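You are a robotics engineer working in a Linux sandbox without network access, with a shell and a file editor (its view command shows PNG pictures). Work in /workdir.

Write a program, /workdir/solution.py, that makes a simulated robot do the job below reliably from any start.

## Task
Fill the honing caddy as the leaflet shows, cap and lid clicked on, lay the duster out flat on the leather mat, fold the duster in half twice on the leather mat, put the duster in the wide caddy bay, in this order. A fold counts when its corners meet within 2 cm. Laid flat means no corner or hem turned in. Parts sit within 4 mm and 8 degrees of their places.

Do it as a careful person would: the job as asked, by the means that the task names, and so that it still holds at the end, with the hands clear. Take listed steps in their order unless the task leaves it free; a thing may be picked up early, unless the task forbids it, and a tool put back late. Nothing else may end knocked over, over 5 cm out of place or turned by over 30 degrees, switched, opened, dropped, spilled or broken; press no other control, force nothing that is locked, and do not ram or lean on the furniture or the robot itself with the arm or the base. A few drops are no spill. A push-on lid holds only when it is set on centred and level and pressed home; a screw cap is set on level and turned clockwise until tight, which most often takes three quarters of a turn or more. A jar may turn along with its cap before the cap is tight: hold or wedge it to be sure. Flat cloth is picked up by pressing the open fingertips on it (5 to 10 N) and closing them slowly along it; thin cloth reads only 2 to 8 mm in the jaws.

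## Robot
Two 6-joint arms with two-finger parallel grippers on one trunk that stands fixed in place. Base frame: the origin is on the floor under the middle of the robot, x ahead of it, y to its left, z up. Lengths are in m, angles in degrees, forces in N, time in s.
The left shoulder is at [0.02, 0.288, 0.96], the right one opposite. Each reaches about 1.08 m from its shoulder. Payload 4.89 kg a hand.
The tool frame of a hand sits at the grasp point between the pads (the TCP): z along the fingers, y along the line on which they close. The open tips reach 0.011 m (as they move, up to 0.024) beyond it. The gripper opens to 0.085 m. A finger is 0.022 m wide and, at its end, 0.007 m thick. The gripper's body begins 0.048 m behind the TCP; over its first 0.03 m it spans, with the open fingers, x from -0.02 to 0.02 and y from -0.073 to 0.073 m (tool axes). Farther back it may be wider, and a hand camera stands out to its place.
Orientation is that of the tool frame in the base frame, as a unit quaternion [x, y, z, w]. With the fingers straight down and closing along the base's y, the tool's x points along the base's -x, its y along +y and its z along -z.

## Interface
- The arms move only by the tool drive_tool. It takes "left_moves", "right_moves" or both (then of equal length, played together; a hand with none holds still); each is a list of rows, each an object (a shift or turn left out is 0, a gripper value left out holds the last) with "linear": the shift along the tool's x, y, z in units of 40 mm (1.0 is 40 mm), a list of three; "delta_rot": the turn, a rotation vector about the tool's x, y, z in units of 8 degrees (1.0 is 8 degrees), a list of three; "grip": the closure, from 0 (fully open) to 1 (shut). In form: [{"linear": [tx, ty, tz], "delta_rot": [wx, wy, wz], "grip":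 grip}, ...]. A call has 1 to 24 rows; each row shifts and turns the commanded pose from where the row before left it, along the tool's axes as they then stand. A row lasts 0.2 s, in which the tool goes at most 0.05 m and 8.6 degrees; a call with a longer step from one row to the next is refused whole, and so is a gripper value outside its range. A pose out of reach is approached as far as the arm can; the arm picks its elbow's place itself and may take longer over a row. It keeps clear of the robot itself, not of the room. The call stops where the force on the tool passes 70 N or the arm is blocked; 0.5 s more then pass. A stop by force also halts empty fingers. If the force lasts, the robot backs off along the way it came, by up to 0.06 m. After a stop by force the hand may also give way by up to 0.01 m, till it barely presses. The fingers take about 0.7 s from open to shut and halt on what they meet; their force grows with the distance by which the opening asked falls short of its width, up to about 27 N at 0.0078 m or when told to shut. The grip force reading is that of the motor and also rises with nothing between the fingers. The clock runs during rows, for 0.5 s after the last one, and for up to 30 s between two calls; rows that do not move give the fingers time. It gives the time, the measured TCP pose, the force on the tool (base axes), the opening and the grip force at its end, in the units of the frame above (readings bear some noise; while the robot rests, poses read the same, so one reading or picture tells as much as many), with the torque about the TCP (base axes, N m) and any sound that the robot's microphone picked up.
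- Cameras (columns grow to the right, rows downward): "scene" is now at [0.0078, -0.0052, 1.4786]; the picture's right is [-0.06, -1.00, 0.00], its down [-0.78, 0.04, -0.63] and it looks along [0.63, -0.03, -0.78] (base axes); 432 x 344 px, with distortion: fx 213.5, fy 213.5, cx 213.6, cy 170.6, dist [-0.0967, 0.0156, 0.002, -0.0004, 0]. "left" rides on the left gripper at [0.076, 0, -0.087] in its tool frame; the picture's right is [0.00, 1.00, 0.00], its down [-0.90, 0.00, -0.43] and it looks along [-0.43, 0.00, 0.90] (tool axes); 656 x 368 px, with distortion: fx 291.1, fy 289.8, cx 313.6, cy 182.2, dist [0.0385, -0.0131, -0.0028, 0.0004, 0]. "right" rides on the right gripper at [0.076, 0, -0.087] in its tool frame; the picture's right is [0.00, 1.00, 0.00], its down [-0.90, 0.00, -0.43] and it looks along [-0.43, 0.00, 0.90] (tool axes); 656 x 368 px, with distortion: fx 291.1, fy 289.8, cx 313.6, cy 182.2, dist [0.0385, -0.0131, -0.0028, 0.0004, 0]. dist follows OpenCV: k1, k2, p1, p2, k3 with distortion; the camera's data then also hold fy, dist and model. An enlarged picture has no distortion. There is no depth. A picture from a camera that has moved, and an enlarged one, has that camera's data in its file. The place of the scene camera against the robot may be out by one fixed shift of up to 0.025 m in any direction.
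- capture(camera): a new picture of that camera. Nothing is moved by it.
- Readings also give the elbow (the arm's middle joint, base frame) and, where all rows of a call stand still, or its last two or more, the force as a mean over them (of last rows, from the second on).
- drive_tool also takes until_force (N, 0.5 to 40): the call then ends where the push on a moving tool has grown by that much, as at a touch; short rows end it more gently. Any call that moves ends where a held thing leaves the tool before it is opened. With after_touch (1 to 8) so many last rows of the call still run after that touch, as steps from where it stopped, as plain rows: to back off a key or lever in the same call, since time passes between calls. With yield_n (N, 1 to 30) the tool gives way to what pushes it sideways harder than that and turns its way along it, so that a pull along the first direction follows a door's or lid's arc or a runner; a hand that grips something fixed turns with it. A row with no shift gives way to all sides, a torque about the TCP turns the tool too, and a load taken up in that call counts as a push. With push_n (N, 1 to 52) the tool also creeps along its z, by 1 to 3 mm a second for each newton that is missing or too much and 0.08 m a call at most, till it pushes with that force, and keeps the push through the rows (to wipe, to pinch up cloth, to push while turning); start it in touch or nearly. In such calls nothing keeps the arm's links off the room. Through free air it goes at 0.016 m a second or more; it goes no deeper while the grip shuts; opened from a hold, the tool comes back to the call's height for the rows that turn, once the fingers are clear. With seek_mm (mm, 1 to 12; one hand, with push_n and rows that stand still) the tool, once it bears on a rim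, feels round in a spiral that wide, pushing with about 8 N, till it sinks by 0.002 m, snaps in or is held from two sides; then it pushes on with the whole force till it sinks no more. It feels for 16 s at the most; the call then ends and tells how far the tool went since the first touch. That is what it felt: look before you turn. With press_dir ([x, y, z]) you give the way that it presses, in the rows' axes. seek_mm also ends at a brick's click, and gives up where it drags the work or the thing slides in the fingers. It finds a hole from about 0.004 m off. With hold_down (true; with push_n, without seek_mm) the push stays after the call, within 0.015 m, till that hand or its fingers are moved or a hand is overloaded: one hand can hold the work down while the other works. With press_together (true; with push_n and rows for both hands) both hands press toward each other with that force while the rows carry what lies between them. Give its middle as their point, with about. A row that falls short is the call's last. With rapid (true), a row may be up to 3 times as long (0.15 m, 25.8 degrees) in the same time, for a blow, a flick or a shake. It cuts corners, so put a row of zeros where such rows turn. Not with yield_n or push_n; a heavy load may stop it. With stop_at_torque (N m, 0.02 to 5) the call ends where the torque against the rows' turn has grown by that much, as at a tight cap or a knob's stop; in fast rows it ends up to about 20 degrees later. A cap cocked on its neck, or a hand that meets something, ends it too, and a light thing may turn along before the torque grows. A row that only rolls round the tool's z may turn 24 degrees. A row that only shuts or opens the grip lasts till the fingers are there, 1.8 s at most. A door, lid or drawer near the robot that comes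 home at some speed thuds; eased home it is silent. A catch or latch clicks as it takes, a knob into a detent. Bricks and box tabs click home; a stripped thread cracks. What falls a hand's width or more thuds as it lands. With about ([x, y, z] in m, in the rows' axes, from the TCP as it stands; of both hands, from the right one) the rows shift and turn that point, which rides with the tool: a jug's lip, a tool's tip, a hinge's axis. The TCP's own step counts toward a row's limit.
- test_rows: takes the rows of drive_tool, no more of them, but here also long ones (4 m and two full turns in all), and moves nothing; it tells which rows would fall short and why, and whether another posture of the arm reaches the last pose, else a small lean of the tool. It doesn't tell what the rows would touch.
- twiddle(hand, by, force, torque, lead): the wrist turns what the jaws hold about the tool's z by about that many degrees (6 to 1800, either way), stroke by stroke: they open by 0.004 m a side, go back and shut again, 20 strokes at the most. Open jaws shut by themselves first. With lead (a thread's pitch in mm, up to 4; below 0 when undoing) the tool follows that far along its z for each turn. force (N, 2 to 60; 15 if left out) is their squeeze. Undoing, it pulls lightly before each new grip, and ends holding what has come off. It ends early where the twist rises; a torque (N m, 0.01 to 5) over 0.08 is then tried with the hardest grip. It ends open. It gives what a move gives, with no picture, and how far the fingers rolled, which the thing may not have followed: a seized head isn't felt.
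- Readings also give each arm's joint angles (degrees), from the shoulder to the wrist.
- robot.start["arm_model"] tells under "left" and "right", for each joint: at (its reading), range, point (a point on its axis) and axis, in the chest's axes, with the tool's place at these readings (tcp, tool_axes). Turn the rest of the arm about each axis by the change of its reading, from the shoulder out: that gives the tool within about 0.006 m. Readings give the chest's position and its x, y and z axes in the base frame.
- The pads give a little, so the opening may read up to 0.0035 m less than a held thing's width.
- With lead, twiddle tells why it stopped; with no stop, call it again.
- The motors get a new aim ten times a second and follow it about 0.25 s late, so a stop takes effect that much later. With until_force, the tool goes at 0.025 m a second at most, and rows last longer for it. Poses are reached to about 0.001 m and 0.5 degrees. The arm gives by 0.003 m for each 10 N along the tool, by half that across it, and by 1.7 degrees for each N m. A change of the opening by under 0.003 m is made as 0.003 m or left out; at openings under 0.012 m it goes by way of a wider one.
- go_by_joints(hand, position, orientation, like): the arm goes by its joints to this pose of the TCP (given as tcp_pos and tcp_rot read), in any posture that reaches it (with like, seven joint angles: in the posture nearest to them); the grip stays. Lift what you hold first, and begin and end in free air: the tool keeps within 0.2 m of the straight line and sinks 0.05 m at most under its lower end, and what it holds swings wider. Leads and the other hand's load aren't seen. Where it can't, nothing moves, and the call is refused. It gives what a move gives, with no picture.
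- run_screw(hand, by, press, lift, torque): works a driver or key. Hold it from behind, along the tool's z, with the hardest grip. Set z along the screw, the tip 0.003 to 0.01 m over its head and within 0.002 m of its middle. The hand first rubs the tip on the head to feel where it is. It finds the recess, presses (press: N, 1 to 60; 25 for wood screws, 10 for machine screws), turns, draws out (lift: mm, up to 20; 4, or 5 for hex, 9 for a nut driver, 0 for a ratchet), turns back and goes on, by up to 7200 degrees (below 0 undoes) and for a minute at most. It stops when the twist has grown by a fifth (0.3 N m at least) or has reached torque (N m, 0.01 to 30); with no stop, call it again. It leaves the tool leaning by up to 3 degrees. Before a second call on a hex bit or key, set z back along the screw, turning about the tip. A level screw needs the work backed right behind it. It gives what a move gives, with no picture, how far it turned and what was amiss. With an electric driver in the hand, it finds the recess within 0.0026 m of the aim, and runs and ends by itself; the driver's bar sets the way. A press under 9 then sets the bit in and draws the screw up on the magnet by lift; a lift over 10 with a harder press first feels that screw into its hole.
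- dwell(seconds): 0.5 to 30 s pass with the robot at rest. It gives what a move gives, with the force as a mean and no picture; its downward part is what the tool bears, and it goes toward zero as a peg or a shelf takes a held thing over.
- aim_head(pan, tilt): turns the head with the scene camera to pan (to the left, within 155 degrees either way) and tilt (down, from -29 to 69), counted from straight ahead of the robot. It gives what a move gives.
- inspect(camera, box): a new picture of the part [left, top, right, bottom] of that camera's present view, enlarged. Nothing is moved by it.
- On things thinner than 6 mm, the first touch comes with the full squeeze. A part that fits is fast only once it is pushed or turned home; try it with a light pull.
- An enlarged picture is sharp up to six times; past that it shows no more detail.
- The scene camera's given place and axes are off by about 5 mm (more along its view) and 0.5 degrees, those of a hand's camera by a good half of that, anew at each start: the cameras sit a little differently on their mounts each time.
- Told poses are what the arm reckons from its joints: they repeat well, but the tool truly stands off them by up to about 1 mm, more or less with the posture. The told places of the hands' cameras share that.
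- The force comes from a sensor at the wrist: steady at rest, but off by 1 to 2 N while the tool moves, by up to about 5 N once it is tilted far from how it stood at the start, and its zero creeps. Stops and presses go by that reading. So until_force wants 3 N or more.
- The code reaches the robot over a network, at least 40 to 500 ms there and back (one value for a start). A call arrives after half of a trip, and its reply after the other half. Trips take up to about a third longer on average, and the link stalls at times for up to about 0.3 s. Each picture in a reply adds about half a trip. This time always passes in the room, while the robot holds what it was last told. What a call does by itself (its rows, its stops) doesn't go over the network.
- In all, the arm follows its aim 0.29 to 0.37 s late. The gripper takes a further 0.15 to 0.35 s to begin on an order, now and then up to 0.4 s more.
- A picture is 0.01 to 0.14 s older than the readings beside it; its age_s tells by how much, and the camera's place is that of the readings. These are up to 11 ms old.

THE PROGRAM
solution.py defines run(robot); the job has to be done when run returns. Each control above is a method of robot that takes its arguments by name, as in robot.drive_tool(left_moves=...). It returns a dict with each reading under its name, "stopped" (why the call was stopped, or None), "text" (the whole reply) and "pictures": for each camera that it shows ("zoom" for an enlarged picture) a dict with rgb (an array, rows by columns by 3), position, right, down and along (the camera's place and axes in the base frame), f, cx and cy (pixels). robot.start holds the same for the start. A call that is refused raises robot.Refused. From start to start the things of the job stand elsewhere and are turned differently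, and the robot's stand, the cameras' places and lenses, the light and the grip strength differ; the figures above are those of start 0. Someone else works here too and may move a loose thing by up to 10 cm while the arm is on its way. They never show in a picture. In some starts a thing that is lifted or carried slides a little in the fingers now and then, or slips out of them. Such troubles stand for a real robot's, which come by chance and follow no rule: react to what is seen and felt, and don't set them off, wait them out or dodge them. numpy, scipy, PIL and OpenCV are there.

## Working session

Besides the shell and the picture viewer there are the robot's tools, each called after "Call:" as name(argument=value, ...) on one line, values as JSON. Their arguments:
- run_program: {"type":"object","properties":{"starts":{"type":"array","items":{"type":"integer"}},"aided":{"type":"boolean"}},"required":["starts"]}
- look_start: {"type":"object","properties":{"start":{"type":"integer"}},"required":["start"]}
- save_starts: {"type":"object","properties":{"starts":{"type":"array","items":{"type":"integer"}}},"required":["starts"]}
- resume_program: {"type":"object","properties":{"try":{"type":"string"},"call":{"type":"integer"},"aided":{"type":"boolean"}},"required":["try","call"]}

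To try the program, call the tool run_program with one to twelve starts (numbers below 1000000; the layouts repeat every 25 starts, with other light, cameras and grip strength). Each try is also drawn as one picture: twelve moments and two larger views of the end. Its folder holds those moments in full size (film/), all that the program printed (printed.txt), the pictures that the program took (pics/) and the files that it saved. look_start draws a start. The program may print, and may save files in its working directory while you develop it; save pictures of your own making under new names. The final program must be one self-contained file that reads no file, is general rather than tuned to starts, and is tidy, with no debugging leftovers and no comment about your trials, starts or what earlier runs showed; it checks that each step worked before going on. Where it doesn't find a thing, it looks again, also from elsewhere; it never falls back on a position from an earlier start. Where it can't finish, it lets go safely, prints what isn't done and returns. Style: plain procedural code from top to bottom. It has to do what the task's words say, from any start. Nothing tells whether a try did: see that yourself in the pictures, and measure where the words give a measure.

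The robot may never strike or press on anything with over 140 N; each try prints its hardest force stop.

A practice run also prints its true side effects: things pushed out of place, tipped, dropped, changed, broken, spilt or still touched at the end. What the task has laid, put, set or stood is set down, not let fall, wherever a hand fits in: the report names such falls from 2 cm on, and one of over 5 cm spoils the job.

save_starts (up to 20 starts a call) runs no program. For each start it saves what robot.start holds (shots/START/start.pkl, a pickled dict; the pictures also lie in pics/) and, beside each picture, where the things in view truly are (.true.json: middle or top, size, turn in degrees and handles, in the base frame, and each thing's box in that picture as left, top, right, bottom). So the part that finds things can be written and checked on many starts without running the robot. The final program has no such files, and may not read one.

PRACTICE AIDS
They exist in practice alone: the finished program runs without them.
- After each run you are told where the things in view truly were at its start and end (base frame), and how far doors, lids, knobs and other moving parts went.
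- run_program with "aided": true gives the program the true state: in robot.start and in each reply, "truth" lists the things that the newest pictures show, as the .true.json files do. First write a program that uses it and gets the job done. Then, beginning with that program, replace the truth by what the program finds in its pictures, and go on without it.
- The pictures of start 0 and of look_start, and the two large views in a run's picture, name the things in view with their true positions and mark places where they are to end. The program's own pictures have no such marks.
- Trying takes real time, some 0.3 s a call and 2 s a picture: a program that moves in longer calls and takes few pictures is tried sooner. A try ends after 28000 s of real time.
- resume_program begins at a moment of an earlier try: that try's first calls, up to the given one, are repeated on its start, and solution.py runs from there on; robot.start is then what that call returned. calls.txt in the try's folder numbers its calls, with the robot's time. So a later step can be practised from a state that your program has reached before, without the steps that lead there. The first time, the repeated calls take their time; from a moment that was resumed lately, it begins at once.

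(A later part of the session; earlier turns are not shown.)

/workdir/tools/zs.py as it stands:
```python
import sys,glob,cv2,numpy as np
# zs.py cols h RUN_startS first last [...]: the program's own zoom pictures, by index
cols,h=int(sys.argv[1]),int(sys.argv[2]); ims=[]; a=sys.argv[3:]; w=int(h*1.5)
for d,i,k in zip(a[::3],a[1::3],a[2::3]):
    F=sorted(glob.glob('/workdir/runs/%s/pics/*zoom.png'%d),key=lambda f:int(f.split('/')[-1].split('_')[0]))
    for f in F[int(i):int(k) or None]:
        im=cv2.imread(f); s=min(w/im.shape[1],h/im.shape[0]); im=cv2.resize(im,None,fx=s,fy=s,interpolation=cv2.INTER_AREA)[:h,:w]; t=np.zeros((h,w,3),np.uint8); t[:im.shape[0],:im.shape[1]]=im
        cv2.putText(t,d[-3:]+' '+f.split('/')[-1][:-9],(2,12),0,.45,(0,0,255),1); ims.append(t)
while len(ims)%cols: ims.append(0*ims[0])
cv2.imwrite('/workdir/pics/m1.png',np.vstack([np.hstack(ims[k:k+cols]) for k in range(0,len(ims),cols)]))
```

```bash
cd /workdir; cat src/j_cloth_see.py
```

```text
# ---------------------------------------------------------------- seeing the duster (places count from the mat's middle)

SIDE, QUARTER = 0.245, 0.12
# The inner plies of the second fold come out long; a duster with one diagonal longer by this much makes up for that.
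SHEAR = 0.006
MAT_HALF, MAT_THICK = 0.153, 0.003
MAT_CORNERS = box_corners(0, (0.14, 0.14, 0))
BAY, BAY_HALF = np.array([-0.074, 0, 0.008]), np.array([0.092, 0.095, 0])
STRETCH, STROKE, SHAKEN = -1, "stroke", "shaken"


def flat(points, height=0.0):
    points = np.asarray(points, float)[..., :2]
    return np.concatenate([points, np.full_like(points[..., :1], height)], -1)


def leftward(way):
    return np.cross(UP, flat(way))


def cloth_map(job, views, middle, level):
    """The duster as seen from straight above, a pixel to the millimetre, or None."""
    origin = flat(middle, level) - [0.28, 0.28, 0]
    grid = apply(job["bench"], origin + flat(np.dstack(np.meshgrid(*[np.arange(560) / 1000] * 2))))
    pixels = [project(view, grid) for view in views]
    clear = np.array([sample(clear_area(view), at) > 0.99 for view, at in zip(views, pixels)])
    yellow = np.array([sample(cloth_patch(view).astype(np.float32), at) > 0.5 for view, at in zip(views, pixels)])
    area = np.all(yellow | ~clear, axis=0) & np.any(yellow & clear, axis=0)
    if area.sum() < 4000:
        return None
    rim = max(cv2.findContours(area.astype(np.uint8), cv2.RETR_EXTERNAL, cv2.CHAIN_APPROX_NONE)[0], key=len)[:, 0]
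    whole = ndimage.binary_erosion(clear.any(0), iterations=3)[rim[:, 1], rim[:, 0]].all()
    rim = ndimage.gaussian_filter1d(rim.astype(float), 1.2, axis=0, mode="wrap")
    marks = np.concatenate([[0], np.cumsum(norm(np.diff(rim, axis=0)))])
    rim = np.column_stack([np.interp(np.arange(marks[-1]), marks, column) for column in rim.T])
    shade = np.array([np.log(sample(view["rgb"], at).mean(2) + 4) for view, at in zip(views, pixels)])
    slopes = np.mean([ndimage.gaussian_gradient_magnitude(one, 1.3) for one in shade], axis=0)
    return {"origin": origin, "area": area, "raised": np.any(yellow & clear, axis=0) & ~area, "shade": shade,
            "creases": slopes * ndimage.binary_erosion(area, iterations=5), "rim": origin + flat(rim) / 1000, "whole": whole}


def rest_hands(job, hands):
    for hand in hands:
        if norm(tcp(job, hand)[:3, 3] - REST[hand][:3, 3]) > 0.02:
            travel(job, hand, REST[hand], 0.03, ignore=["duster"])


def get_to(job, goals, opening):
    """Takes free hands to their goals, if need be in the other order and by way of their resting places."""
    for order in ([*goals], [*goals][::-1], [*goals]):
        if all(travel(job, hand, goals[hand], opening, ignore=["duster"]) for hand in order):
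            return True
        rest_hands(job, 2 * order)
    return False


def see_cloth(job, level):
    """Looks at the duster from two sides, first where it should lie and then all round; None if it isn't found."""
    bench, around = job["bench"], job["cloth near"]
    rest_hands(job, ["left"])
    for middle, half in (((around.min(0) + around.max(0)) / 2, np.ptp(around, axis=0) / 2 + 0.03),
                         ((0, -0.15, 0), (0.3, 0.26, 0)), ((0.1, -0.05, 0), (0.35, 0.3, 0))):
        points = apply(bench, box_corners(flat(middle, 0.01), flat(half, 0.01)))
        views = [go_and_look(job, "right", points, 0.27 + half[1], bench[:3, :3] @ (slant, 0.15, -1)) for slant in (-0.2, 0.2)]
        cloth = cloth_map(job, [view for view in views if view], middle, level) if any(views) else None
        if cloth and cloth["whole"]:
            note_heap(job, next(filter(None, views)))
            return cloth
    return None


def near(cloth, point, reach):
    rows, columns = np.ogrid[:560, :560]
    x, y = 1000 * (point - cloth["origin"])[:2]
    return np.hypot(columns - x, rows - y) < 1000 * reach


def roughness(cloth, place):
    """How poor a place is for a pinch, as it is creased or lies off the duster."""
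    around = near(cloth, place, 0.03) & (cloth["creases"] > 0)
    return 60 * cloth["creases"][around].sum() / (around.sum() + 1) + 4 * np.mean(~cloth["area"][near(cloth, place, 0.01)])


def straight_run(side):
    """How far a stretch of the outline keeps straight, and its way."""
    length = 25
    while length + 5 < len(side) and np.ptp(side[3:length + 5] @ leftward(unit(side[length + 5] - side[3]))) < 0.003 + length / 30000:
        length += 5
    return length / 1000, unit(side[min(length, 90)] - side[4])


def cloth_corners(cloth):
    """The points of the outline that may be true corners, in their order round it, each with its two hems."""
    rim, found = cloth["rim"], []

    def angles(reach):
        before, after = unit(np.roll(rim, reach, 0) - rim), unit(np.roll(rim, -reach, 0) - rim)
        return np.degrees(np.arctan2(np.cross(before, after)[:, 2], (before * after).sum(1))) % 360

    close, wide = angles(6), angles(24)
    blunt = 0.4 * close + 0.6 * wide
    for k in np.flatnonzero((blunt == ndimage.minimum_filter1d(blunt, 51, mode="wrap")) & (blunt < 140)):
        runs, hems = zip(*[straight_run(rim[(k + way * np.arange(245)) % len(rim)]) for way in (-1, 1)])
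        inward = unit(rim[k - 24] + rim[(k + 24) % len(rim)] - 2 * rim[k])
        tip = rim[k] - 0.002 * inward
        odds = (cloth["creases"][near(cloth, tip, 0.04)].sum() / 20 + 1.35 * np.log(10 + cloth["raised"][near(cloth, tip, 0.025)].sum())
                + max(0, wide[k] - 90) / 20 - 12 * norm(tip - rim.mean(0)) - 6)
        found.append({"tip": tip, "inward": inward, "hems": hems, "runs": runs, "angle": wide[k], "at": k, "doubt": np.logaddexp(0, odds)})
    return found


def hems_of(cloth):
    """The four sides of a duster that lies more or less foursquare, anticlockwise from the one at the bench's front."""
    rim = cloth["rim"]
    angle = wrap(cv2.minAreaRect((1000 * rim[:, :2]).astype(np.float32))[2], 90)
    marks = [np.argmax(rim @ heading(angle + diagonal)) for diagonal in (-135, -45, 45, 135, -135)]
    sides = [rim[first - np.arange((first - last) % len(rim) + 1)] for first, last in zip(marks, marks[1:])]
    trunks = [side[len(side) // 7:len(side) - len(side) // 7] for side in sides]
    skews = [np.clip(wrap(bearing(np.linspace(-1, 1, len(trunk)) @ trunk) - angle - 90 * k), -30, 30) for k, trunk in enumerate(trunks)]
    outwards = np.array([heading(angle + skew + 90 * k - 90) for k, skew in enumerate(skews)])
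    fars = np.array([trunk.mean(0) @ way for trunk, way in zip(trunks, outwards)])
    corners = flat([np.linalg.solve(outwards[[k - 1, k], :2], fars[[k - 1, k]]) for k in (0, 1, 2, 3, 0)], rim[0, 2])
    blunt = norm(corners - rim.mean(0)) - norm(rim[marks] - rim.mean(0))
    return [{"ends": side[[0, -1]], "corners": corners[k:k + 2], "outward": outwards[k], "length": norm(corners[k + 1] - corners[k]),
             "skew": abs(skews[k] - np.median(skews)), "fault": max(np.ptp(side @ outwards[k]), *blunt[k:k + 2])}
            for k, side in enumerate(sides)]


def on_edge(cloth, place, inward):
    """The point of the outline that lies in line with this place, and near it."""
    rim = cloth["rim"] - place
    return place + np.mean(rim[np.argsort(np.abs(rim @ leftward(inward)) + norm(rim))[:16]] @ inward) * inward


def share_shown(cloth):
    return cloth["area"].sum() / (1000 * SIDE) ** 2


def misfit(cloth, side):
    """How far the duster's outline is from a square with straight sides of this length."""
    return max(max(hem["fault"], abs(hem["length"] - side)) for hem in hems_of(cloth))


def short_ply(job, cloth):
    """How far the folded duster's top ply falls short of the other corners, and the side at whose start these lie.

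    Such a ply leaves a notch in the outline, and its edge shows as a step in brightness."""
    hem = max(hems_of(cloth), key=lambda hem: hem["outward"] @ job["open side"])
    tip, outward, along = hem["corners"][0], hem["outward"], leftward(hem["outward"])
    rim = cloth["rim"][np.argsort(norm(cloth["rim"] - tip))[:85]]
    notch = norm(rim[np.argmax(rim @ (outward - 0.4 * along))] - rim[np.argmax(rim @ (0.3 * outward - along))])
    slopes = [np.dstack(np.gradient(ndimage.gaussian_filter(cloth["shade"].mean(0), blur))[::-1]) @ outward[:2] for blur in (3, 0.6)]
    steps = ((slopes[0] - slopes[1]) * ndimage.binary_erosion(cloth["area"], iterations=5)).astype(np.float32)
    depths, slants = np.reshape(np.meshgrid(np.arange(42) / 1000, np.linspace(-0.1, 0.35, 10)), (2, -1, 1, 1))
    lines = on_edge(cloth, tip + 0.018 * along, outward) - depths * outward + (along + slants * outward) * np.arange(-6, 27)[:, None] / 1000
    scores = sample(steps, 1000 * (lines - cloth["origin"])[..., :2]).mean(1)
    return max(0.8 * notch - 0.002, (scores.max() > 0.012) * (depths + 0.018 * slants).flat[scores.argmax()]), hem


def on_mat(cloth):
    return np.abs(cloth["rim"][:, :2]).max() < MAT_HALF


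def is_flat(job, cloth):
    """Whether the duster lies on the mat with every hem and corner out, and square enough to be folded."""
    a, b, c, d = (hem["ends"][0] for hem in hems_of(cloth))
    askew = abs(norm(a - c) - norm(b - d) - SHEAR)
    return on_mat(cloth) and misfit(cloth, SIDE + 0.003) < 0.0115 and askew < 0.004 + 0.003 * job["pulls"].count(STRETCH)


def is_halved(job, cloth):
    """Whether it lies on the mat in half; a ply that stood out would make it longer or wider than that."""
    near_end, hems, _, _ = hems_of(cloth)
    width, length = (np.ptp(cloth["rim"] @ way) for way in (hems["outward"], leftward(hems["outward"])))
    return (on_mat(cloth) and hems["fault"] < 0.01 and hems["length"] > 0.236 and length < 0.256 and width < 0.132
            and near_end["length"] > 0.106 and share_shown(cloth) > 0.45)


def is_quartered(job, cloth):
    return on_mat(cloth) and misfit(cloth, QUARTER) < 0.018 and short_ply(job, cloth)[0] < 0.02


def is_stowed(job, cloth):
    in_bay = within(job["things"]["caddy"], (BAY - BAY_HALF, BAY + BAY_HALF), apply(job["bench"], cloth["rim"]))
    return in_bay.all() and misfit(cloth, QUARTER) < 0.021 and short_ply(job, cloth)[0] < 0.021
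```

```bash
cd /workdir; cat src/k_cloth.py | head -330
```

```text
# ---------------------------------------------------------------- handling the duster

ALONG, BACK = np.eye(3)[:2]
HANDS = {"right": 1, "left": -1}
PINCH_OPENING, PINCH_INSET, CREASE_OPENING, ROLL_OPENING, ROLL_DEPTH = 0.072, 0.013, 0.042, 0.046, 0.016
THINNEST = 0.0014
TIME_ALLOWED = 2200
STILL = {"linear": [0, 0, 0]}
FOLD_STOPS = [(0.02, 0.13, 0.1), (0.13, 0.128, 0.4), (0.11, 0.11, 0.4), (0.055, 0.09, 0.6), (-0.052, 0.012, 1.2)]
TOW_HEIGHTS = [(0, 0.022), (0.04, 0.045), (0.11, 0.066), (0.2, 0.066), (0.25, 0.045)]
HANG_HEIGHTS = [(0, 0.022), (0.04, 0.045), (0.08, 0.08), (0.13, 0.11), (0.17, 0.115)]
DRAW_ROOM = (0.25, 0.165, 0.18, 0.205)


def on_top(point, height=0.0):
    """The point at this height above the mat or the bare bench, whichever is there."""
    return flat(point, height + MAT_THICK * (np.abs(point[:2]).max() < MAT_HALF))


def is_level(start, end, spare):
    """Whether a strip of this half width lies all on the mat or all on the bare bench."""
    strip = np.vstack([np.linspace(start, end, 6) + side * spare * leftward(unit(end - start)) for side in (-1, 1)])
    return np.ptp([on_top(point)[2] for point in strip]) == 0 and within(np.eye(4), BENCH_TOP, strip).all()


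def hand_at(job, place, camera_side, pointing=0.0):
    """The tool pose with the shut fingertips at this place, and the fingers pointing down and so much aside."""
    return job["bench"] @ pose(place, tool_axes(pointing - UP, camera_side)) @ pose(-tip_reach(0) * UP)


def hand_on(job, place, camera_side, lean=0.0):
    """The tool pose with the fingertips bearing on this place, and the wrist leaning to the camera's side."""
    T = hand_at(job, on_top(place), camera_side, -lean * camera_side)
    return T @ pose([-0.011 * np.sign(lean), 0, 0])


def hand_under(job, place, way, lean, opening, roll=0.0):
    """The tool pose with the tip of the lower finger at this place, and the fingers leaning to point this way."""
    axes = tool_axes(lean * way - UP, -leftward(way)) @ turn(UP, roll)
    return job["bench"] @ pose(place, axes) @ pose([0, -opening / 2, -tip_reach(opening)])


def to_shoulder(job, hand, place):
    return unit(flat(apply(inverse(job["bench"]), ARM_BASE * [1, HANDS[hand], 1]) - place))


def fingertips(job, T):
    return apply(inverse(job["bench"]) @ T, tip_reach(0) * UP)


def abreast(job, stops, spacing, across=-BACK, aside=0.0):
    """Paths of both hands side by side, through stops: how far ahead of the mat's middle, how high, how leaning."""
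    splay, ahead = np.clip(6 * (0.2 - spacing), 0, 0.6), leftward(across)
    splays = {"left": splay * across[0] / 2, "right": splay * (1 - across[0] / 2)}
    return {hand: [hand_at(job, flat(far * ahead + (side * spacing / 2 - aside) * across, height + 0.01 * splays[hand]),
                           side * across, lean * ahead - side * splays[hand] * np.hypot(1, lean) * across) for far, height, lean in stops]
            for hand, side in HANDS.items()}


def is_clear(job, paths, opening):
    """Whether the arms can go through these poses together, clear of the room and of each other."""
    solids, last = obstacles(job, ["mat", "duster"]), {}
    legs = len(next(iter(paths.values()))) - 1
    for at in np.linspace(0, legs, 4 * legs + 1):
        balls = []
        for hand, path in paths.items():
            joints = solve_arm(hand, blend(path[int(at)], path[min(int(at) + 1, legs)], at % 1), 5)
            if joints is None or np.abs(joints - last.get(hand, joints)).max() > 90:
                return False
            last[hand] = joints
            balls.append(arm_balls(hand, joints, opening if at == 0 else 0.0))
        if distance_to(solids, np.vstack(balls) * [1, 1, 1, 1.1] + [0, 0, 0.006, 0]) < 0.003:
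            return False
        if len(balls) == 2 and distance_between(*balls) < 0:
            return False
    return True


def wrench(job, hand):
    return np.array([force(job, hand), job["now"][hand + "_ft_torque"]]) @ tcp(job, hand)[:3, :3]


def touch_down(job, poses, opening):
    """Sets the fingertips on the cloth; gives what each wrist read just before, or None if it couldn't get there."""
    poses = {hand: poses[hand] @ pose((tip_reach(0) - tip_reach(opening)) * UP) for hand in HANDS if hand in poses}
    if not get_to(job, {hand: shifted(T, 0.07 * UP) for hand, T in poses.items()}, opening):
        return None
    drive(job, {hand: [shifted(T, 0.015 * UP)] for hand, T in poses.items()}, step=0.02, rest=2)
    free = {hand: wrench(job, hand) for hand in poses}
    for hand, T in poses.items():
        drive(job, {hand: [shifted(T, -0.003 * UP)]}, step=0.004, until_force=5)
    return free


def has_cloth(job, hands, thickest=0.012):
    """Whether the shut jaws of each hand hold cloth; if not, they all let go."""
    held = [gap(job, hand) for hand in hands]
    if min(held) < THINNEST or max(held) > thickest:
        unpinch(job, hands, max(held) + 0.03)
        return False
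    return True


def pinch(job, poses, opening=PINCH_OPENING):
    """Presses both open fingertips evenly on the cloth and gathers it; tells whether each hand holds some."""
    free = touch_down(job, poses, opening)
    if free is None:
        return False
    uneven = dict.fromkeys(poses, 0.0)
    for _ in range(5):
        rows = {hand + "_moves": [{"delta_rot": [-0.12 * share, 0, 0]}, STILL, STILL, STILL] for hand, share in uneven.items()}
        note(job, job["robot"].drive_tool(**rows, push_n=8))
        for hand in poses:
            push, torque = wrench(job, hand) - free[hand]
            uneven[hand] = float(np.clip((torque[0] + tip_reach(opening) * push[1]) / min(push[2], -4) / (opening / 2 + 0.004), -1, 1))
        if max(map(abs, uneven.values())) < 0.3:
            break
    for _ in range(4):
        count = int(max(gap(job, hand) for hand in poses) / 0.008) + 2
        rows = {hand + "_moves": [{"grip": closure(width * (width > 0.013))} for width in np.linspace(gap(job, hand), 0, count)[1:]]
                + [STILL] * 2 for hand in poses}
        if not note(job, job["robot"].drive_tool(**rows, push_n=8))["stopped"]:
            break
    rise(job, poses, 0.008, step=0.004, rest=1)
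    return has_cloth(job, poses)


def roll_up(job, hand, place, inward):
    """Draws the top ply lightly back from a folded edge and rolls all plies up into the jaws; tells whether they hold it."""
    if not touch_down(job, {hand: hand_on(job, place - 0.005 * inward, leftward(inward))}, ROLL_OPENING):
        return False
    step = {"linear": (0.1 * job["bench"][:3, :3] @ inward @ tcp(job, hand)[:3, :3]).tolist()}
    note(job, job["robot"].drive_tool(**{hand + "_moves": [step] * 6}))
    rows = [dict(step, grip=closure(ROLL_OPENING - 0.008 * k)) for k in range(1, 5)]
    note(job, job["robot"].drive_tool(**{hand + "_moves": [STILL] + rows + [STILL]}, push_n=6))
    rise(job, [hand], 0.005)
    grip(job, hand, 0)
    return has_cloth(job, [hand])


def unpinch(job, hands, opening=0.03):
    """Opens leaning fingers upward and upright ones to both sides, and draws them off the cloth."""
    poses = {hand: tcp(job, hand) for hand in hands}
    poses = {hand: T @ pose([0, opening / 2 * np.clip(3 * T[2, 1], -1, 1), 0]) for hand, T in poses.items()}
    drive(job, {hand: [T] for hand, T in poses.items()}, step=opening / 4, openings=dict.fromkeys(hands, opening), rest=2)
    away = {hand: -0.09 * T[2, 1] * flat(T[:3, 1]) for hand, T in poses.items()}
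    drive(job, {hand: [shifted(T, away[hand] + 0.015 * UP), shifted(T, away[hand] + 0.06 * UP)] for hand, T in poses.items()}, step=0.015)


def trail(job, paths, step=0.02):
    """Trails the held cloth along these paths; if the hands are stopped on the way, they set it down there."""
    stopped = drive(job, paths, step=step, rest=1)
    if stopped:
        rise(job, paths, 0.02 - min(fingertips(job, tcp(job, hand))[2] for hand in paths), step=0.005, until_force=6)
        unpinch(job, paths)
    return not stopped


def smooth_out(job, way):
    """Undoes both pinches: the front fingertips press on the cloth's last strip and draw it this way as they open."""
    widths, rows = np.minimum(np.arange(0.014, 0.122, 0.005), 0.084), {}
    for first in (STILL, {"grip": closure(widths[0])}):
        note(job, job["robot"].drive_tool(left_moves=[first], right_moves=[first]))
        for hand in HANDS:
            rise(job, [hand], -0.016, step=0.003, until_force=4)
    for hand in HANDS:
        axes = job["bench"][:3, :3].T @ tcp(job, hand)[:3, :3]
        front = np.column_stack([0 * widths, np.sign(way @ axes[:, 1]) * widths / 2, tip_reach(widths)])
        rows[hand + "_moves"] = [STILL] * 2 + [{"linear": ((0.005 * way @ axes - shift) / 0.04).tolist(), "grip": closure(width)}
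                                               for shift, width in zip(np.diff(front, axis=0), widths[1:])] + [STILL]
    note(job, job["robot"].drive_tool(**rows, push_n=6))
    rise(job, HANDS, 0.06, step=0.015)


def corner_holds(job, cloth, hand, corner, side):
    """Ways to pinch the cloth near a corner, best on this one of its two hems and where no other fold lies over it."""
    tip, inward, hem = corner["tip"], corner["inward"], corner["hems"][side]
    holds = [(cost + 1.5 * (corner["runs"][side] < 0.06), tip + 0.06 * hem + (1 - 2 * side) * inset * leftward(hem), hem, inset, 0.15)
             for cost, inset in ((0, PINCH_INSET), (0.4, 0.028), (1.0, 0.043))] + [(1, tip + 0.043 * inward, inward, 0.03, 0.19)]
    if corner["angle"] < 62:
        holds = [(1, tip + 0.022 * inward, leftward(inward), 0.015, 0.22), (3, tip + 0.043 * inward, inward, 0.03, 0.19)]
    holds = [(cost + roughness(cloth, place), place, line, *rest) for cost, place, line, *rest in holds
             if is_level(place - 0.043 * line, place + 0.043 * line, 0.012)]
    holds = [{"cost": cost + 2 * abs(lean), "pose": hand_on(job, place, way * leftward(line), lean), "inset": inset, "drop": drop}
             for cost, place, line, inset, drop in holds for way in (1, -1) for lean in (0, 0.25, -0.25, 0.5, -0.5)]
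    return [hold for hold in holds if is_clear(job, {hand: [hold["pose"]]}, PINCH_OPENING)]


def plan_lay(job, cloth, mistrust):
    """How both hands take the duster up by two neighbouring corners, and which way they trail it, the same face up."""
    corners, options = cloth_corners(cloth), []
    holds = {(k, hand, side): corner_holds(job, cloth, hand, corner, side)
             for k, corner in enumerate(corners) for hand in HANDS for side in (0, 1)}
    doubts = [corner["doubt"] + mistrust(corner["tip"]) for corner in corners]
    for (i, first), (k, second) in itertools.permutations(enumerate(corners), 2):
        span, side = second["tip"] - first["tip"], np.roll(cloth["rim"], -first["at"], 0)[:second["at"] - first["at"]]
        overhang = cv2.contourArea(np.float32(1000 * side[:, :2])) / cloth["area"].sum()
        doubt = (doubts[i] + doubts[k] + 230 * max(0, norm(span) - SIDE - 0.005) + 12 * abs(len(side) / 1000 - SIDE)
                 + 50 * np.max((side - first["tip"]) @ leftward(unit(span))) + 20 * max(0, overhang - 0.22))
        for hands in itertools.permutations(HANDS):
            for A, B in itertools.product(holds[i, hands[0], 0], holds[k, hands[1], 1]):
                twist = 2 + (A["pose"][:3, 0] - B["pose"][:3, 0]) @ job["bench"][:3, :3] @ unit(span)
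                options.append((1.5 * doubt + A["cost"] + B["cost"] + 1.5 * twist, dict(zip(hands, (A, B))), -HANDS[hands[0]]))
    for _, pair, toward in sorted(options, key=lambda option: option[0])[:1500]:
        spacing = norm(fingertips(job, pair["left"]["pose"]) - fingertips(job, pair["right"]["pose"])) - 0.01
        drop = max(hold["drop"] for hold in pair.values())
        tops = abreast(job, [(0, drop + 0.04, 0.9)], spacing)
        paths = {hand: [hold["pose"], shifted(hold["pose"], 0.03 * UP), shifted(blend(hold["pose"], tops[hand][0], 0.3), 0.06 * UP)]
                 + tops[hand] for hand, hold in pair.items()}
        if spacing > 0.075 and is_clear(job, paths, PINCH_OPENING):
            return {"paths": paths, "toward": toward, "drop": drop, "aside": (pair["right"]["inset"] - pair["left"]["inset"]) / 2}
    return None


def lay(job, plan):
    """Takes the duster up, stretches it, trails it out on the mat and turns its last strip outward."""
    toward, drop = plan["toward"], plan["drop"]
    if not pinch(job, {hand: path[0] for hand, path in plan["paths"].items()}):
        return False
    job["cloth near"] = MAT_CORNERS
    top = (0, drop + 0.04, 0.9)
    if not trail(job, {hand: path[2:] for hand, path in plan["paths"].items()}, 0.03):
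        return False
    drive(job, abreast(job, [top], SIDE - 0.01), step=0.0025, until_force=3)
    spacing = norm(fingertips(job, tcp(job, "right")) - fingertips(job, tcp(job, "left"))) - 0.005
    stops = [top] + [(-0.135 * toward, drop + height, 0.75 - 0.25 * toward) for height in (0.02, -0.01)]
    stops += [(far * toward + (drop - 0.15) * (toward - 1) / 2, height, lean * (0.44 * toward + 0.06))
              for far, height, lean in ((-0.005, 0.045, 0.6), (0.038, 0.038, 1), (0.022, 0.013, 1), (0.025, 0.013, -0.24))]
    if not trail(job, abreast(job, stops, spacing, aside=plan["aside"] - 0.015), 0.025):
        return False
    smooth_out(job, toward * ALONG)
    return True


def draws(job, hems):
    """Ways to draw the duster by a straight hem, so that what is slack or tucked under behind it comes out.

    Each is its gain, the hem's number, two points of the hem and where they are to go."""
    for k, hem in enumerate(hems):
        way, along, repeats = heading(90 * k - 90), heading(90 * k), job["pulls"].count(k)
        lack = max(hems[k - 2]["fault"], *(SIDE - hems[k - flank]["length"] for flank in (1, 3)))
        here, aside = hem["ends"].mean(0) @ way, hem["ends"].mean(0) @ along
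        wish = 0.14 if lack < 0.009 or here + 2 * lack < 0.145 else min(here + 2 * lack + 0.025, DRAW_ROOM[k])
        span, shares = hem["ends"][1] - hem["ends"][0], np.array([[-1], [1]]) * (0.3 if repeats == 1 and lack < 0.015 else 0.5)
        taut = shares * min(SIDE + 0.002, norm(span) + 0.015) * heading(90 * k + np.clip(wrap(bearing(span) - 90 * k), -7, 7))
        for far in (wish, min(wish, 0.157)):
            shift = far - np.max(taut @ way) - here
            gain = min(lack - 0.005, shift / 2) + 0.3 * (SIDE / 2 - here) - max(0, hem["fault"] - 0.007) - 0.002 * max(0, hem["skew"] - 2)
            if gain > 0.003 and far > np.max(hem["ends"] @ way) and hem["fault"] < 0.014 and hem["length"] > 0.19 and repeats < 3:
                middle = (here + shift) * way + (aside - np.clip(aside, -shift / 10, shift / 10)) * along
                yield gain / (1 + repeats), k, hem["ends"].mean(0) + shares * span, middle + taut


def stretches(hems):
    """Ways to pull two corners apart that lie too near to each other, in the same form as the draws."""
    for i, k in itertools.combinations(range(4), 2):
        ends = np.array([hems[i]["ends"][0], hems[k]["ends"][0]])
        lack = (np.sqrt(2) * SIDE + (0.5 - i) * SHEAR if k - i == 2 else SIDE - 0.003) - norm(ends[1] - ends[0])
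        yield lack, STRETCH, ends, ends + np.outer((-1, 1), (lack / 2 + 0.004) * unit(ends[1] - ends[0]))


def plan_pull(job, cloth):
    """The most useful stretch or draw that the arms can make: its number, and the paths of both hands."""
    hems, middle = hems_of(cloth), cloth["rim"].mean(0)
    is_open = on_mat(cloth) and max(hem["fault"] for hem in hems) < 0.0135 and misfit(cloth, SIDE) < 0.022
    options = stretches(hems) if is_open and job["pulls"][-2:] != [STRETCH] * 2 else draws(job, hems)
    options = sorted(options, key=lambda option: -option[0])
    for (_, number, ends, goals), lean, swing in itertools.product(options, (0.15, 0.45, 0.8, 1.2), (0, -30)):
        paths = {}
        for hand, k in zip(HANDS, np.argsort(ends @ (BACK - ALONG / 2))):
            heel, camera_side = 0.008 * unit(flat(goals[k] - ends[k])), turn(UP, swing) @ to_shoulder(job, hand, ends[k])
            places = np.linspace(ends[k], goals[k], int(norm(goals - ends).max() / 0.008) + 3) + 0.019 * unit(middle - ends[k])
            paths[hand] = [shifted(hand_on(job, place - heel, camera_side, lean), job["bench"][:3, :3] @ heel) for place in places]
        if is_clear(job, {hand: [path[0], path[-1]] for hand, path in paths.items()}, 0.0):
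            return number, paths
    return None


def pull(job, paths):
    """Presses the shut fingertips on the cloth and draws it along."""
    if touch_down(job, {hand: path[0] for hand, path in paths.items()}, 0.0):
        sunk = {hand: (tcp(job, hand)[2, 3] - path[0][2, 3] - 0.0005) * UP for hand, path in paths.items()}
        drive(job, {hand: [shifted(T, sunk[hand]) for T in path[1:]] for hand, path in paths.items()}, step=0.012, push_n=6, rest=1)
        rise(job, paths, 0.06, step=0.02)


def stroke(job, start, way, stops):
    """Touches the cloth with one hand and skims this way through stops: how far, how high; tells whether that was in reach."""
    shifts = [job["bench"][:3, :3] @ flat(far * way, height) for far, height in stops]
    for hand, lean in itertools.product(HANDS, (0.15, 0.3, 0.45, 0.8)):
        T = shifted(hand_on(job, start, to_shoulder(job, hand, start), lean), (start[2] - MAT_THICK) * 0.6 * UP)
        if is_clear(job, {hand: [T, shifted(T, shifts[-1])]}, 0.0):
            rest_hands(job, [other(hand)])
            if touch_down(job, {hand: T}, 0.0):
                drive(job, {hand: [shifted(tcp(job, hand), shift) for shift in shifts]}, step=0.005, rest=1)
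                rise(job, [hand], 0.06, step=0.02)
                return True
    return False


def turn_out(job, cloth, numbers):
    """Skims outward over that one of these corners which is turned in the most; tells whether there was one."""
    hems = hems_of(cloth)
    hem = max((hems[k] for k in numbers), key=lambda hem: norm(hem["corners"][0] - hem["ends"][0]))
    tip, lack = hem["corners"][0], norm(hem["corners"][0] - hem["ends"][0])
    outward, far = unit(tip - cloth["rim"].mean(0)), 0.02 + 1.4 * lack
    stops = [(0, 0.002), (0.008, 0.002), (0.008 + lack, 0.005), (far, 0.001), (far + 0.01, 0.001)]
    return share_shown(cloth) > 0.97 and 0.0115 < lack < 0.03 and stroke(job, tip - far * outward, outward, stops)


def shake_out(job, cloth):
    """Lifts the duster with one hand, as near to its loose end as that gets, so that it falls open, and trails it onto the mat."""
    depth, chance = ndimage.distance_transform_edt(cloth["area"]), job["chance"]
    places = cloth["origin"] + flat(np.argwhere(depth > min(30, 0.6 * depth.max()))[:, ::-1]) / 1000
    places = places[np.argsort(places @ -heading(chance.normal(35, 5 + 8 * len(job["lays"]))))]
    away = -to_shoulder(job, "right", places.mean(0))
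    for share, height in itertools.product(np.linspace(0, 0.99, 60) ** 4, (0, BAY[2], SHAPES["caddy"]["height"])):
        place, camera_side = places[int(share * len(places))], heading(chance.uniform(0, 360))
        path = [shifted(hand_on(job, place, camera_side, -0.3 * round(0.7 * camera_side @ away)), height * UP)]
        stops = (flat(place, 0.34), (0.13, 0, 0.34), (0.13, 0, 0.28), (-0.14, 0, 0.025))
        path += [hand_at(job, stop, camera_side, 0.6 * away) for stop in stops]
        if is_clear(job, {"right": path}, CREASE_OPENING):
            if pinch(job, {"right": path[0]}, CREASE_OPENING) and trail(job, {"right": path[1:]}, 0.03):
                unpinch(job, ["right"])
                job["cloth near"] = MAT_CORNERS
            return
```

```bash
cd /workdir; cat src/k_cloth.py | tail -n +331; cat src/b_move.py src/c_cam.py
```

```text
def flatten(job, cloth):
    """One step toward a flat duster: a pull if it lies nearly open, or else a new lay; a tight heap is shaken out first."""
    pulls, lays = job["pulls"], job["lays"]
    plan = len(pulls) < np.interp(share_shown(cloth), (0.7, 0.9, 0.97), (0, 3, 12)) and plan_pull(job, cloth)
    trailed = len(pulls) > 1 and pulls[-1] in range(4) and (pulls[-1] - 2, pulls[-1] - 1)
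    stubborn = trailed if plan else range(4)
    if stubborn and STROKE not in pulls[-4:] and turn_out(job, cloth, stubborn):
        pulls.append(STROKE)
        return
    if plan:
        pulls.append(plan[0])
        pull(job, plan[1])
        job["cloth near"] = np.vstack([cloth["rim"], *(fingertips(job, path[-1]) for path in plan[1].values())])
        return
    toward = lays[-1] if lays and lays[-1] != SHAKEN else 0
    front = np.max(toward * cloth["rim"][:, 0])
    if lays[-2:] != [0, 0] and (share_shown(cloth) > 0.29 or lays[-1:] == [SHAKEN]):
        plan = plan_lay(job, cloth, lambda tip: (toward * tip[0] > front - 0.07) + job["chance"].uniform(0, min(len(lays) / 5, 1.5)))
    if not plan:
        shake_out(job, cloth)
    job.update({"pulls": [], "lays": lays + [plan["toward"] * lay(job, plan) if plan else SHAKEN]})


def fold_once(job, cloth):
    """Pinches up the middle line at both side hems and lays the two halves down on one another."""
    right, left = (on_edge(cloth, hem["corners"].mean(0), hem["outward"]) for hem in hems_of(cloth)[::2])
    across, spacing = unit(right - left), norm(right - left) - 2 * PINCH_INSET
    poses = {hand: hand_on(job, (left + right + side * spacing * across) / 2, side * across) for hand, side in HANDS.items()}
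    paths = {hand: [shifted(poses[hand], 0.08 * UP)] + path for hand, path in abreast(job, FOLD_STOPS, spacing - 0.002).items()}
    if pinch(job, poses, CREASE_OPENING) and trail(job, paths, 0.015):
        unpinch(job, HANDS)


def carry_over(job, fold, inward, ahead, spacing):
    """Paths on which both hands turn the near end of the halved duster over, about this point on its folded edge."""
    paths = {"left": [], "right": []}
    for angle, slack, right_lean, left_lean in ((25, 0.002, 0.8, 1.6), (45, 0.004, 0.4, 2.2), (70, 0.006, 0.3, 2.5), (90, 0.006, 0.3, 2.5),
                                                (110, 0.006, 0.3, 2.2), (135, 0.005, 0.3, 2), (155, 0.003, 0.3, 1.6), (173, 0, 0.3, 1.2)):
        spoke, short = turn(-inward, angle) @ -ahead, np.interp(angle, (110, 155), (0, 0.009))
        hub = fold + 0.004 * angle / 180 * inward
        paths["left"].append(hand_under(job, hub + (0.101 - slack) * spoke + ROLL_DEPTH * inward, inward, left_lean, 0, 180 - angle))
        place = hub + (0.09 - slack - short) * spoke + spacing * inward - 0.008 * unit(right_lean * ahead - UP)
        paths["right"].append(hand_under(job, place, ahead, right_lean, 0.003))
    return paths


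def fold_again(job, cloth):
    """The left hand lifts the near end by its fold, the right one slides in under it to the hems, and both turn it over."""
    hems = hems_of(cloth)[1]
    inward, ahead = hems["outward"], leftward(hems["outward"])
    corner = on_edge(cloth, hems["corners"][0] - 0.118 * inward + 0.022 * ahead, inward)
    corner = flat(corner - 0.022 * ahead, MAT_THICK)
    spacing = max(0.09, (hems["corners"][0] - corner) @ inward - 0.023)
    frame = pose(corner, np.column_stack([inward, ahead, UP]))

    def left(*place, lean=1.2):
        return hand_under(job, apply(frame, place), inward, lean, 0, 180)

    def right(*place, opening=0.04, roll=0):
        return hand_under(job, apply(frame, place), ahead, 1.2, opening, roll)

    if not (get_to(job, {"right": right(0.06, -0.08, 0.04)}, 0.04) and roll_up(job, "left", corner + 0.02 * ahead, inward)
            and trail(job, {"left": [left(0.018, 0.02, 0.012, lean=0.8), left(0.026, 0.026, 0.045)]}, 0.01)):
        return
    drive(job, {"right": [right(0.038, far, 0.013, roll=35) for far in (-0.02, 0.022)]}, step=0.012, rest=1)
    if not trail(job, {"right": [right(0.07, 0.024, 0.009, roll=10), right(spacing, 0.024, 0.008)],
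                       "left": [left(0.022, 0.024, 0.035), left(ROLL_DEPTH, 0.02, 0.012)]}, 0.008):
        return
    drive(job, {"right": [right(spacing, 0.024, 0.009, opening=0.003)]}, step=0.006, openings={"right": 0}, rest=3)
    paths = carry_over(job, corner + (hems["length"] / 2 - 0.001) * ahead, inward, ahead, spacing)
    if has_cloth(job, HANDS) and trail(job, paths, 0.012):
        T, way = tcp(job, "right"), job["bench"][:3, :3] @ ahead
        drive(job, {"right": [shifted(T, 0.022 * way + 0.002 * UP)]}, step=0.006, openings={"right": 0.045}, rest=1)
        drive(job, {"right": [shifted(T, 0.05 * way + height * UP) for height in (0.004, 0.04)]}, step=0.008, rest=1)
        unpinch(job, ["left"])
        job["open side"] = ahead


def even_up(job, cloth, allowed):
    """Draws the top ply of the folded duster out to the other corners if it falls too short; tells whether it did so."""
    lack, hem = short_ply(job, cloth)
    outward, along = hem["outward"], leftward(hem["outward"])
    start, far = hem["corners"][0] - (lack + 0.015) * outward + 0.018 * along, 0.75 * lack - 0.003
    return lack > allowed and misfit(cloth, QUARTER) < 0.04 and stroke(job, start, unit(outward + 0.25 * along), [(far, 0)])


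def towed(held, inward, end, back):
    """Where the fingertips go, and which way the folded duster trails, when it is towed along the bench and over the bay's wall."""
    bend = held + inward * ((end - held) @ leftward(back)) / (inward @ leftward(back))
    stops, tail = [], held + 0.075 * inward
    for share in np.linspace(0.04, 1, 13):
        place = flat((1 - share) ** 2 * held + 2 * share * (1 - share) * bend + share ** 2 * end)
        way = unit(flat(tail - place))
        tail = place + 0.075 * way
        stops.append((flat(place, np.interp((place - end) @ back, *zip(*TOW_HEIGHTS))), way))
    return stops


def carried(held, inward, end, back):
    """The same when it is carried over all that stands in the way, and drawn over the bay's wall at last."""
    stops = [(flat(held + 0.02 * inward, height), inward) for height in (0.08, 0.242)]
    return stops + [(flat(end + far * back, height), back) for far, height in [(0.04, 0.242), (0.12, 0.17)] + HANG_HEIGHTS[::-1]]


def plan_stow(job, held, inward):
    """The right hand's path that trails the folded duster into the bay, or None."""
    caddy = inverse(job["bench"]) @ job["things"]["caddy"]
    bay, backs = apply(caddy, BAY), [caddy[:3, :3] @ heading(angle) for angle in range(0, 360, 90)]
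    ways = [(towed, backs[2])] * int(backs[2] @ ALONG < -0.9) + [(carried, back) for back in sorted(backs, key=lambda back: -back @ inward)]
    for (way_there, back), lean, aside in itertools.product(ways, (0.6, 0.45, 0.3, 0.8, 0.15, 0), (0.004, 0.013, -0.02)):
        end = bay - 0.04 * back + aside * leftward(back)
        stops = way_there(held, inward, end, back)
        path = [hand_at(job, place, leftward(way), lean * way) for place, way in stops]
        away = shifted(path[-1], job["bench"][:3, :3] @ flat(-0.045 * lean * back, 0.02))
        if is_clear(job, {"right": path}, 0.0) and is_clear(job, {"right": [away]}, 0.03):
            return path
    return None


def stow(job, cloth):
    """Takes the folded duster by its last fold, near the hems so that its corners keep together, and lays it in the wide bay."""
    find_caddy(job, survey(job, [apply(inverse(job["bench"]), job["things"]["caddy"][:3, 3])[0]]))
    fold = hems_of(cloth)[0]
    inward = -fold["outward"]
    place = on_edge(cloth, fold["corners"][1] + 0.056 * leftward(inward), inward)
    path = plan_stow(job, place + ROLL_DEPTH * inward, inward)
    if path and roll_up(job, "right", place, inward) and trail(job, {"right": path}, 0.015):
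        unpinch(job, ["right"])
        job["cloth near"] = apply(inverse(job["bench"]) @ job["things"]["caddy"], box_corners(BAY, BAY_HALF))
        job["open side"] = fingertips(job, path[-2]) - fingertips(job, path[-1])


# What the duster is to become, step by step: the move that leads there, the check of it, and the height of its outline then.
STAGES = [("laid flat", flatten, is_flat, 0.003), ("folded once", fold_once, is_halved, 0.005),
          ("folded twice", fold_again, is_quartered, 0.008), ("put in the bay", stow, is_stowed, 0.013)]


def tend_duster(job):
    """Takes the duster through its stages, looking after each move and starting anew after a mishap; gives how many it passed."""
    done = evened = 0
    while job["now"]["time"] < TIME_ALLOWED + 100 * done:
        cloth = see_cloth(job, STAGES[done][3])
        if cloth is None:
            break
        if done >= 2 and evened < done and even_up(job, cloth, 0.013 + 0.0035 * evened):
            evened += 1
            continue
        done, evened = next((stage + 1 for stage in (done, max(done - 1, 0)) if STAGES[stage][2](job, cloth)), 0), 0
        if done == len(STAGES):
            break
        if done:
            job.update({"pulls": [], "lays": []})
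        STAGES[done][1](job, cloth)
    return done


# ---------------------------------------------------------------- moving

def note(job, reply):
    job["now"] = reply
    job["heard"].append(reply["text"].lower())
    return reply


def tcp(job, hand):
    now = job["now"]
    return pose(now[hand + "_tcp_pos"], Rotation.from_quat(now[hand + "_tcp_rot"]).as_matrix())


def gap(job, hand):
    return job["now"][hand + "_finger_gap"]


def force(job, hand):
    return np.array(job["now"][hand + "_contact_force"])


def closure(opening):
    return float(np.clip(1 - opening / 0.085, 0, 1))


def row_between(A, B):
    return {"linear": (A[:3, :3].T @ (B[:3, 3] - A[:3, 3]) / 0.04).tolist(),
            "delta_rot": (turn_between(A, B) / 8).tolist()}


def drive(job, paths, step=0.04, spin=8.0, openings=None, rest=0, **options):
    """Takes each hand through its list of poses in straight lines; tells why it stopped early."""
    last = {hand: tcp(job, hand) for hand in paths}
    rows = {hand: [] for hand in paths}
    for goals in zip(*paths.values()):
        goals = dict(zip(paths, goals))
        count = int(max(1, *(np.ceil(max(norm(T[:3, 3] - last[hand][:3, 3]) / step,
                                         norm(turn_between(last[hand], T)) / spin))
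                             for hand, T in goals.items())))
        for hand, T in goals.items():
            stops = [blend(last[hand], T, k / count) for k in range(count + 1)]
            rows[hand] += [row_between(A, B) for A, B in zip(stops, stops[1:])]
        last = goals
    for hand in paths:
        rows[hand] += [{"linear": [0, 0, 0]} for _ in range(rest)]
        if openings and hand in openings:
            rows[hand][0]["grip"] = closure(openings[hand])
    for first in range(0, len(rows[hand]), 24):
        moves = {hand + "_moves": rows[hand][first:first + 24] for hand in paths}
        reply = note(job, job["robot"].drive_tool(**moves, **options))
        if reply["stopped"]:
            return reply["stopped"]
    return None


def rise(job, hands, by, **options):
    return drive(job, {hand: [shifted(tcp(job, hand), by * UP)] for hand in hands}, **options)


def grip(job, hand, opening):
    note(job, job["robot"].drive_tool(**{hand + "_moves": [{"grip": closure(opening)}, {"linear": [0, 0, 0]}]}))
    return gap(job, hand)


def joints_of(job, hand):
    return np.delete(np.array(job["now"][hand + "_joint angles"], float), 2)


def other(hand):
    return "left" if hand == "right" else "right"


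def arm_balls(hand, joints, opening):
    T, links = place_arm(hand, joints)
    return np.vstack([links, moved_balls(T, gripper_balls(round(opening, 3)))])


def sweep(stops):
    """Joint angles in small steps through a list of postures."""
    legs = [np.linspace(a, b, 2 + int(np.max(np.abs(b - a) / [2.5, 2.5, 5, 6, 6, 8])))[1:] for a, b in zip(stops, stops[1:])]
    return np.vstack(legs)


def find_route(job, hand, goal, opening, solids, load=None):
    """Tool poses that lead to the goal clear of the room, the things and the other arm, or None."""
    here, there = joints_of(job, hand), solve_arm(hand, goal, spare=0)
    if there is None:
        return None
    mate = arm_balls(other(hand), joints_of(job, other(hand)), gap(job, other(hand)))
    mate = mate[mate[:, 3] > 0.005]

    def room(joints):
        balls = arm_balls(hand, joints, opening)
        if load is not None:
            balls = np.vstack([balls, moved_balls(place_arm(hand, joints)[0], load)])
        return min(distance_to(solids, balls), distance_between(balls[::2], mate) - 0.01)

    lifts = np.multiply.outer(sorted(itertools.product((0, 3, 7, 13, 21), repeat=2), key=sum), [0, -1.3, 0.6, -0.7, 0, 0])
    swerves = np.random.default_rng(0).normal(0, (8, 8, 10, 15, 10, 25), (80, 2, 6)) * np.linspace(0.2, 1.5, 80)[:, None, None]
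    ends = min(room(here), room(there))
    best, best_path = min(0.002, ends - 0.002), None
    for first, last in lifts if load is not None else [*lifts, *swerves + np.outer((0.2, -0.2), there - here)]:
        path = sweep([here, here + first, there + last, there])
        if np.any(path < JOINT_LOW - 3) or np.any(path > JOINT_HIGH + 3):
            continue
        least = np.inf
        for joints in path[np.argsort(np.arange(len(path)) % 4, kind="stable")]:
            least = min(least, room(joints))
            if least <= best:
                break
        if least > best:
            best, best_path = least, path
        if best > min(0.02, ends - 0.002) and best_path is not None:
            break
    if best_path is None:
        return None
    return [place_arm(hand, joints)[0] for joints in best_path[:-1]] + [goal]


def thinned(start, path, step, spin):
    """The path redrawn as poses that lie one full row apart."""
    path = [start] + path
    lengths = [max(norm(B[:3, 3] - A[:3, 3]) / step, norm(turn_between(A, B)) / spin, 1e-6) for A, B in zip(path, path[1:])]
    marks = np.concatenate([[0], np.cumsum(lengths)])
    places = np.interp(np.linspace(0, marks[-1], int(marks[-1]) + 2)[1:-1], marks, np.arange(len(path)))
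    return [blend(path[int(k)], path[int(k) + 1], k % 1) for k in places] + [path[-1]]


def travel(job, hand, goal, opening=None, load=None, ignore=(), rest=1):
    """Takes a hand through free air to the goal; tells whether it got there."""
    width = gap(job, hand) if opening is None else opening
    path = find_route(job, hand, goal, width, obstacles(job, ignore), load)
    if path is None:
        return False
    pace = 1.0 if load is not None else 1.8
    path = thinned(tcp(job, hand), path, 0.046 * pace, 8.0 * pace)
    drive(job, {hand: path}, step=0.049 * pace, spin=8.5 * pace, rest=rest, rapid=pace > 1,
          openings=None if opening is None else {hand: opening})
    return norm(tcp(job, hand)[:3, 3] - goal[:3, 3]) < 0.008 and norm(turn_between(tcp(job, hand), goal)) < 4


# ---------------------------------------------------------------- cameras

CAMERA_MOUNT = pose([0.0762, 0, -0.0866], np.array([[0, 1, 0], [-0.9028, 0, -0.43], [-0.43, 0, 0.9028]]).T)
FINGER_MARK = np.array([0.011, 0.0468, 0.008])


def told_camera_pose(picture):
    axes = np.column_stack([picture["right"], picture["down"], picture["along"]])
    return pose(picture["position"], Rotation.from_matrix(axes).as_matrix())


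def project(view, points):
    q = apply(inverse(view["pose"]), points)
    return q[..., :2] / np.maximum(q[..., 2:], 1e-3) * view["f"] + view["centre"]


def rays(view, pixels):
    flat = (np.asarray(pixels, float) - view["centre"]) / view["f"]
    return unit(np.concatenate([flat, np.ones_like(flat[..., :1])], -1)) @ view["pose"][:3, :3].T


def on_level(view, pixels, height):
    eye, way = view["pose"][:3, 3], rays(view, pixels)
    return eye + way * (height - eye[2]) / np.minimum(way[..., 2:], -1e-3)


def look(job, camera, points=None, margin=1.1):
    """An undistorted picture, enlarged to just hold the given points."""
    lens = job["robot"].start["pictures"][camera]
    size = np.array(lens["rgb"].shape[1::-1])
    middle, half = size / 2, size / 2
    if points is not None:
        told = job["head"] if camera == "scene" else tcp(job, camera) @ CAMERA_MOUNT
        whole = {"pose": told @ job["mount error"][camera], "f": lens["f"], "centre": (lens["cx"], lens["cy"])}
        pixels = np.clip(project(whole, points), 0, size)
        half = half * np.clip(margin * np.max(np.ptp(pixels, axis=0) / size), 1 / 6, 1)
        middle = np.clip((pixels.min(0) + pixels.max(0)) / 2, half, size - half)
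    box = np.round([*(middle - half), *(middle + half)]).astype(int).tolist()
    picture = job["robot"].inspect(camera=camera, box=box)["pictures"]["zoom"]
    told = told_camera_pose(picture)
    if camera not in job["paint"]:
        job["paint"][camera] = bench_paint(picture["rgb"])
    return {"camera": camera, "rgb": picture["rgb"].astype(np.float32), "paint": job["paint"][camera],
            "f": picture["f"], "centre": np.array([picture["cx"], picture["cy"]]),
            "told": told, "pose": told @ job["mount error"][camera],
            "hands": {hand: (tcp(job, hand), gap(job, hand)) for hand in ("left", "right")}}


def box_corners(middle, half):
    return np.array(middle) + np.array(half) * np.array(list(itertools.product((-1, 1), repeat=3)))


def viewing_pose(points, sight, distance, camera_side):
    """The tool pose whose camera sees the points along this line of sight, as clear of the fingers as may be."""
    eye, axes = np.mean(points, axis=0) - distance * unit(sight), tool_axes(sight, camera_side)
    seen = (points - eye) @ axes
    axes = axes @ turn([0, 1, 0], np.clip(np.degrees(np.arctan2(seen[:, 0], seen[:, 2])).max() - 4, 16, 30))
    return pose(eye - axes @ CAMERA_MOUNT[:3, 3], axes)


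def go_and_look(job, hand, points, distance, sight=-UP, camera_side=None):
    """A picture of the points, taken from as near to the wished line of sight as the arm gets."""
    target, solids = np.mean(points, axis=0), obstacles(job)
    outward = unit((target - ARM_BASE * [1, 1 if hand == "right" else -1, 1]) * [1, 1, 0])
    camera_side = -job["bench"][:3, 1] if camera_side is None else camera_side
    for lean, swing in itertools.product((0, 0.12, 0.25, 0.4, 0.6, 0.8, 1.1, 1.5), (0, 30, -30, 60)):
        T = viewing_pose(points, unit(sight) + lean * turn(UP, swing) @ outward, distance, camera_side)
        joints = solve_arm(hand, T, spare=10)
        if joints is not None and distance_to(solids, arm_balls(hand, joints, 0.085)) > 0.02:
            if travel(job, hand, T, opening=0.085, rest=2):
                return look(job, hand, points)
    return None
```

```bash
cd /workdir; python tools/zs.py 3 330 065_start304 29 38; cat runs/065_start304/pics/201_zoom.json; cat runs/065_start304/printed.txt
```

```text
{"position": [0.5566, -0.3271, 0.9168], "right": [0.0706, 0.9975, -0.0015], "down": [0.7903, -0.0551, 0.6103], "along": [0.6087, -0.0442, -0.7922], "f": 685.2, "cx": 326.1, "cy": 254.3, "age_s": 0.016}Not done: pot in its place, bottle in its place, lid in its place, cap in its place, duster laid flat, duster folded once, duster folded twice, duster put in the bay.
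```

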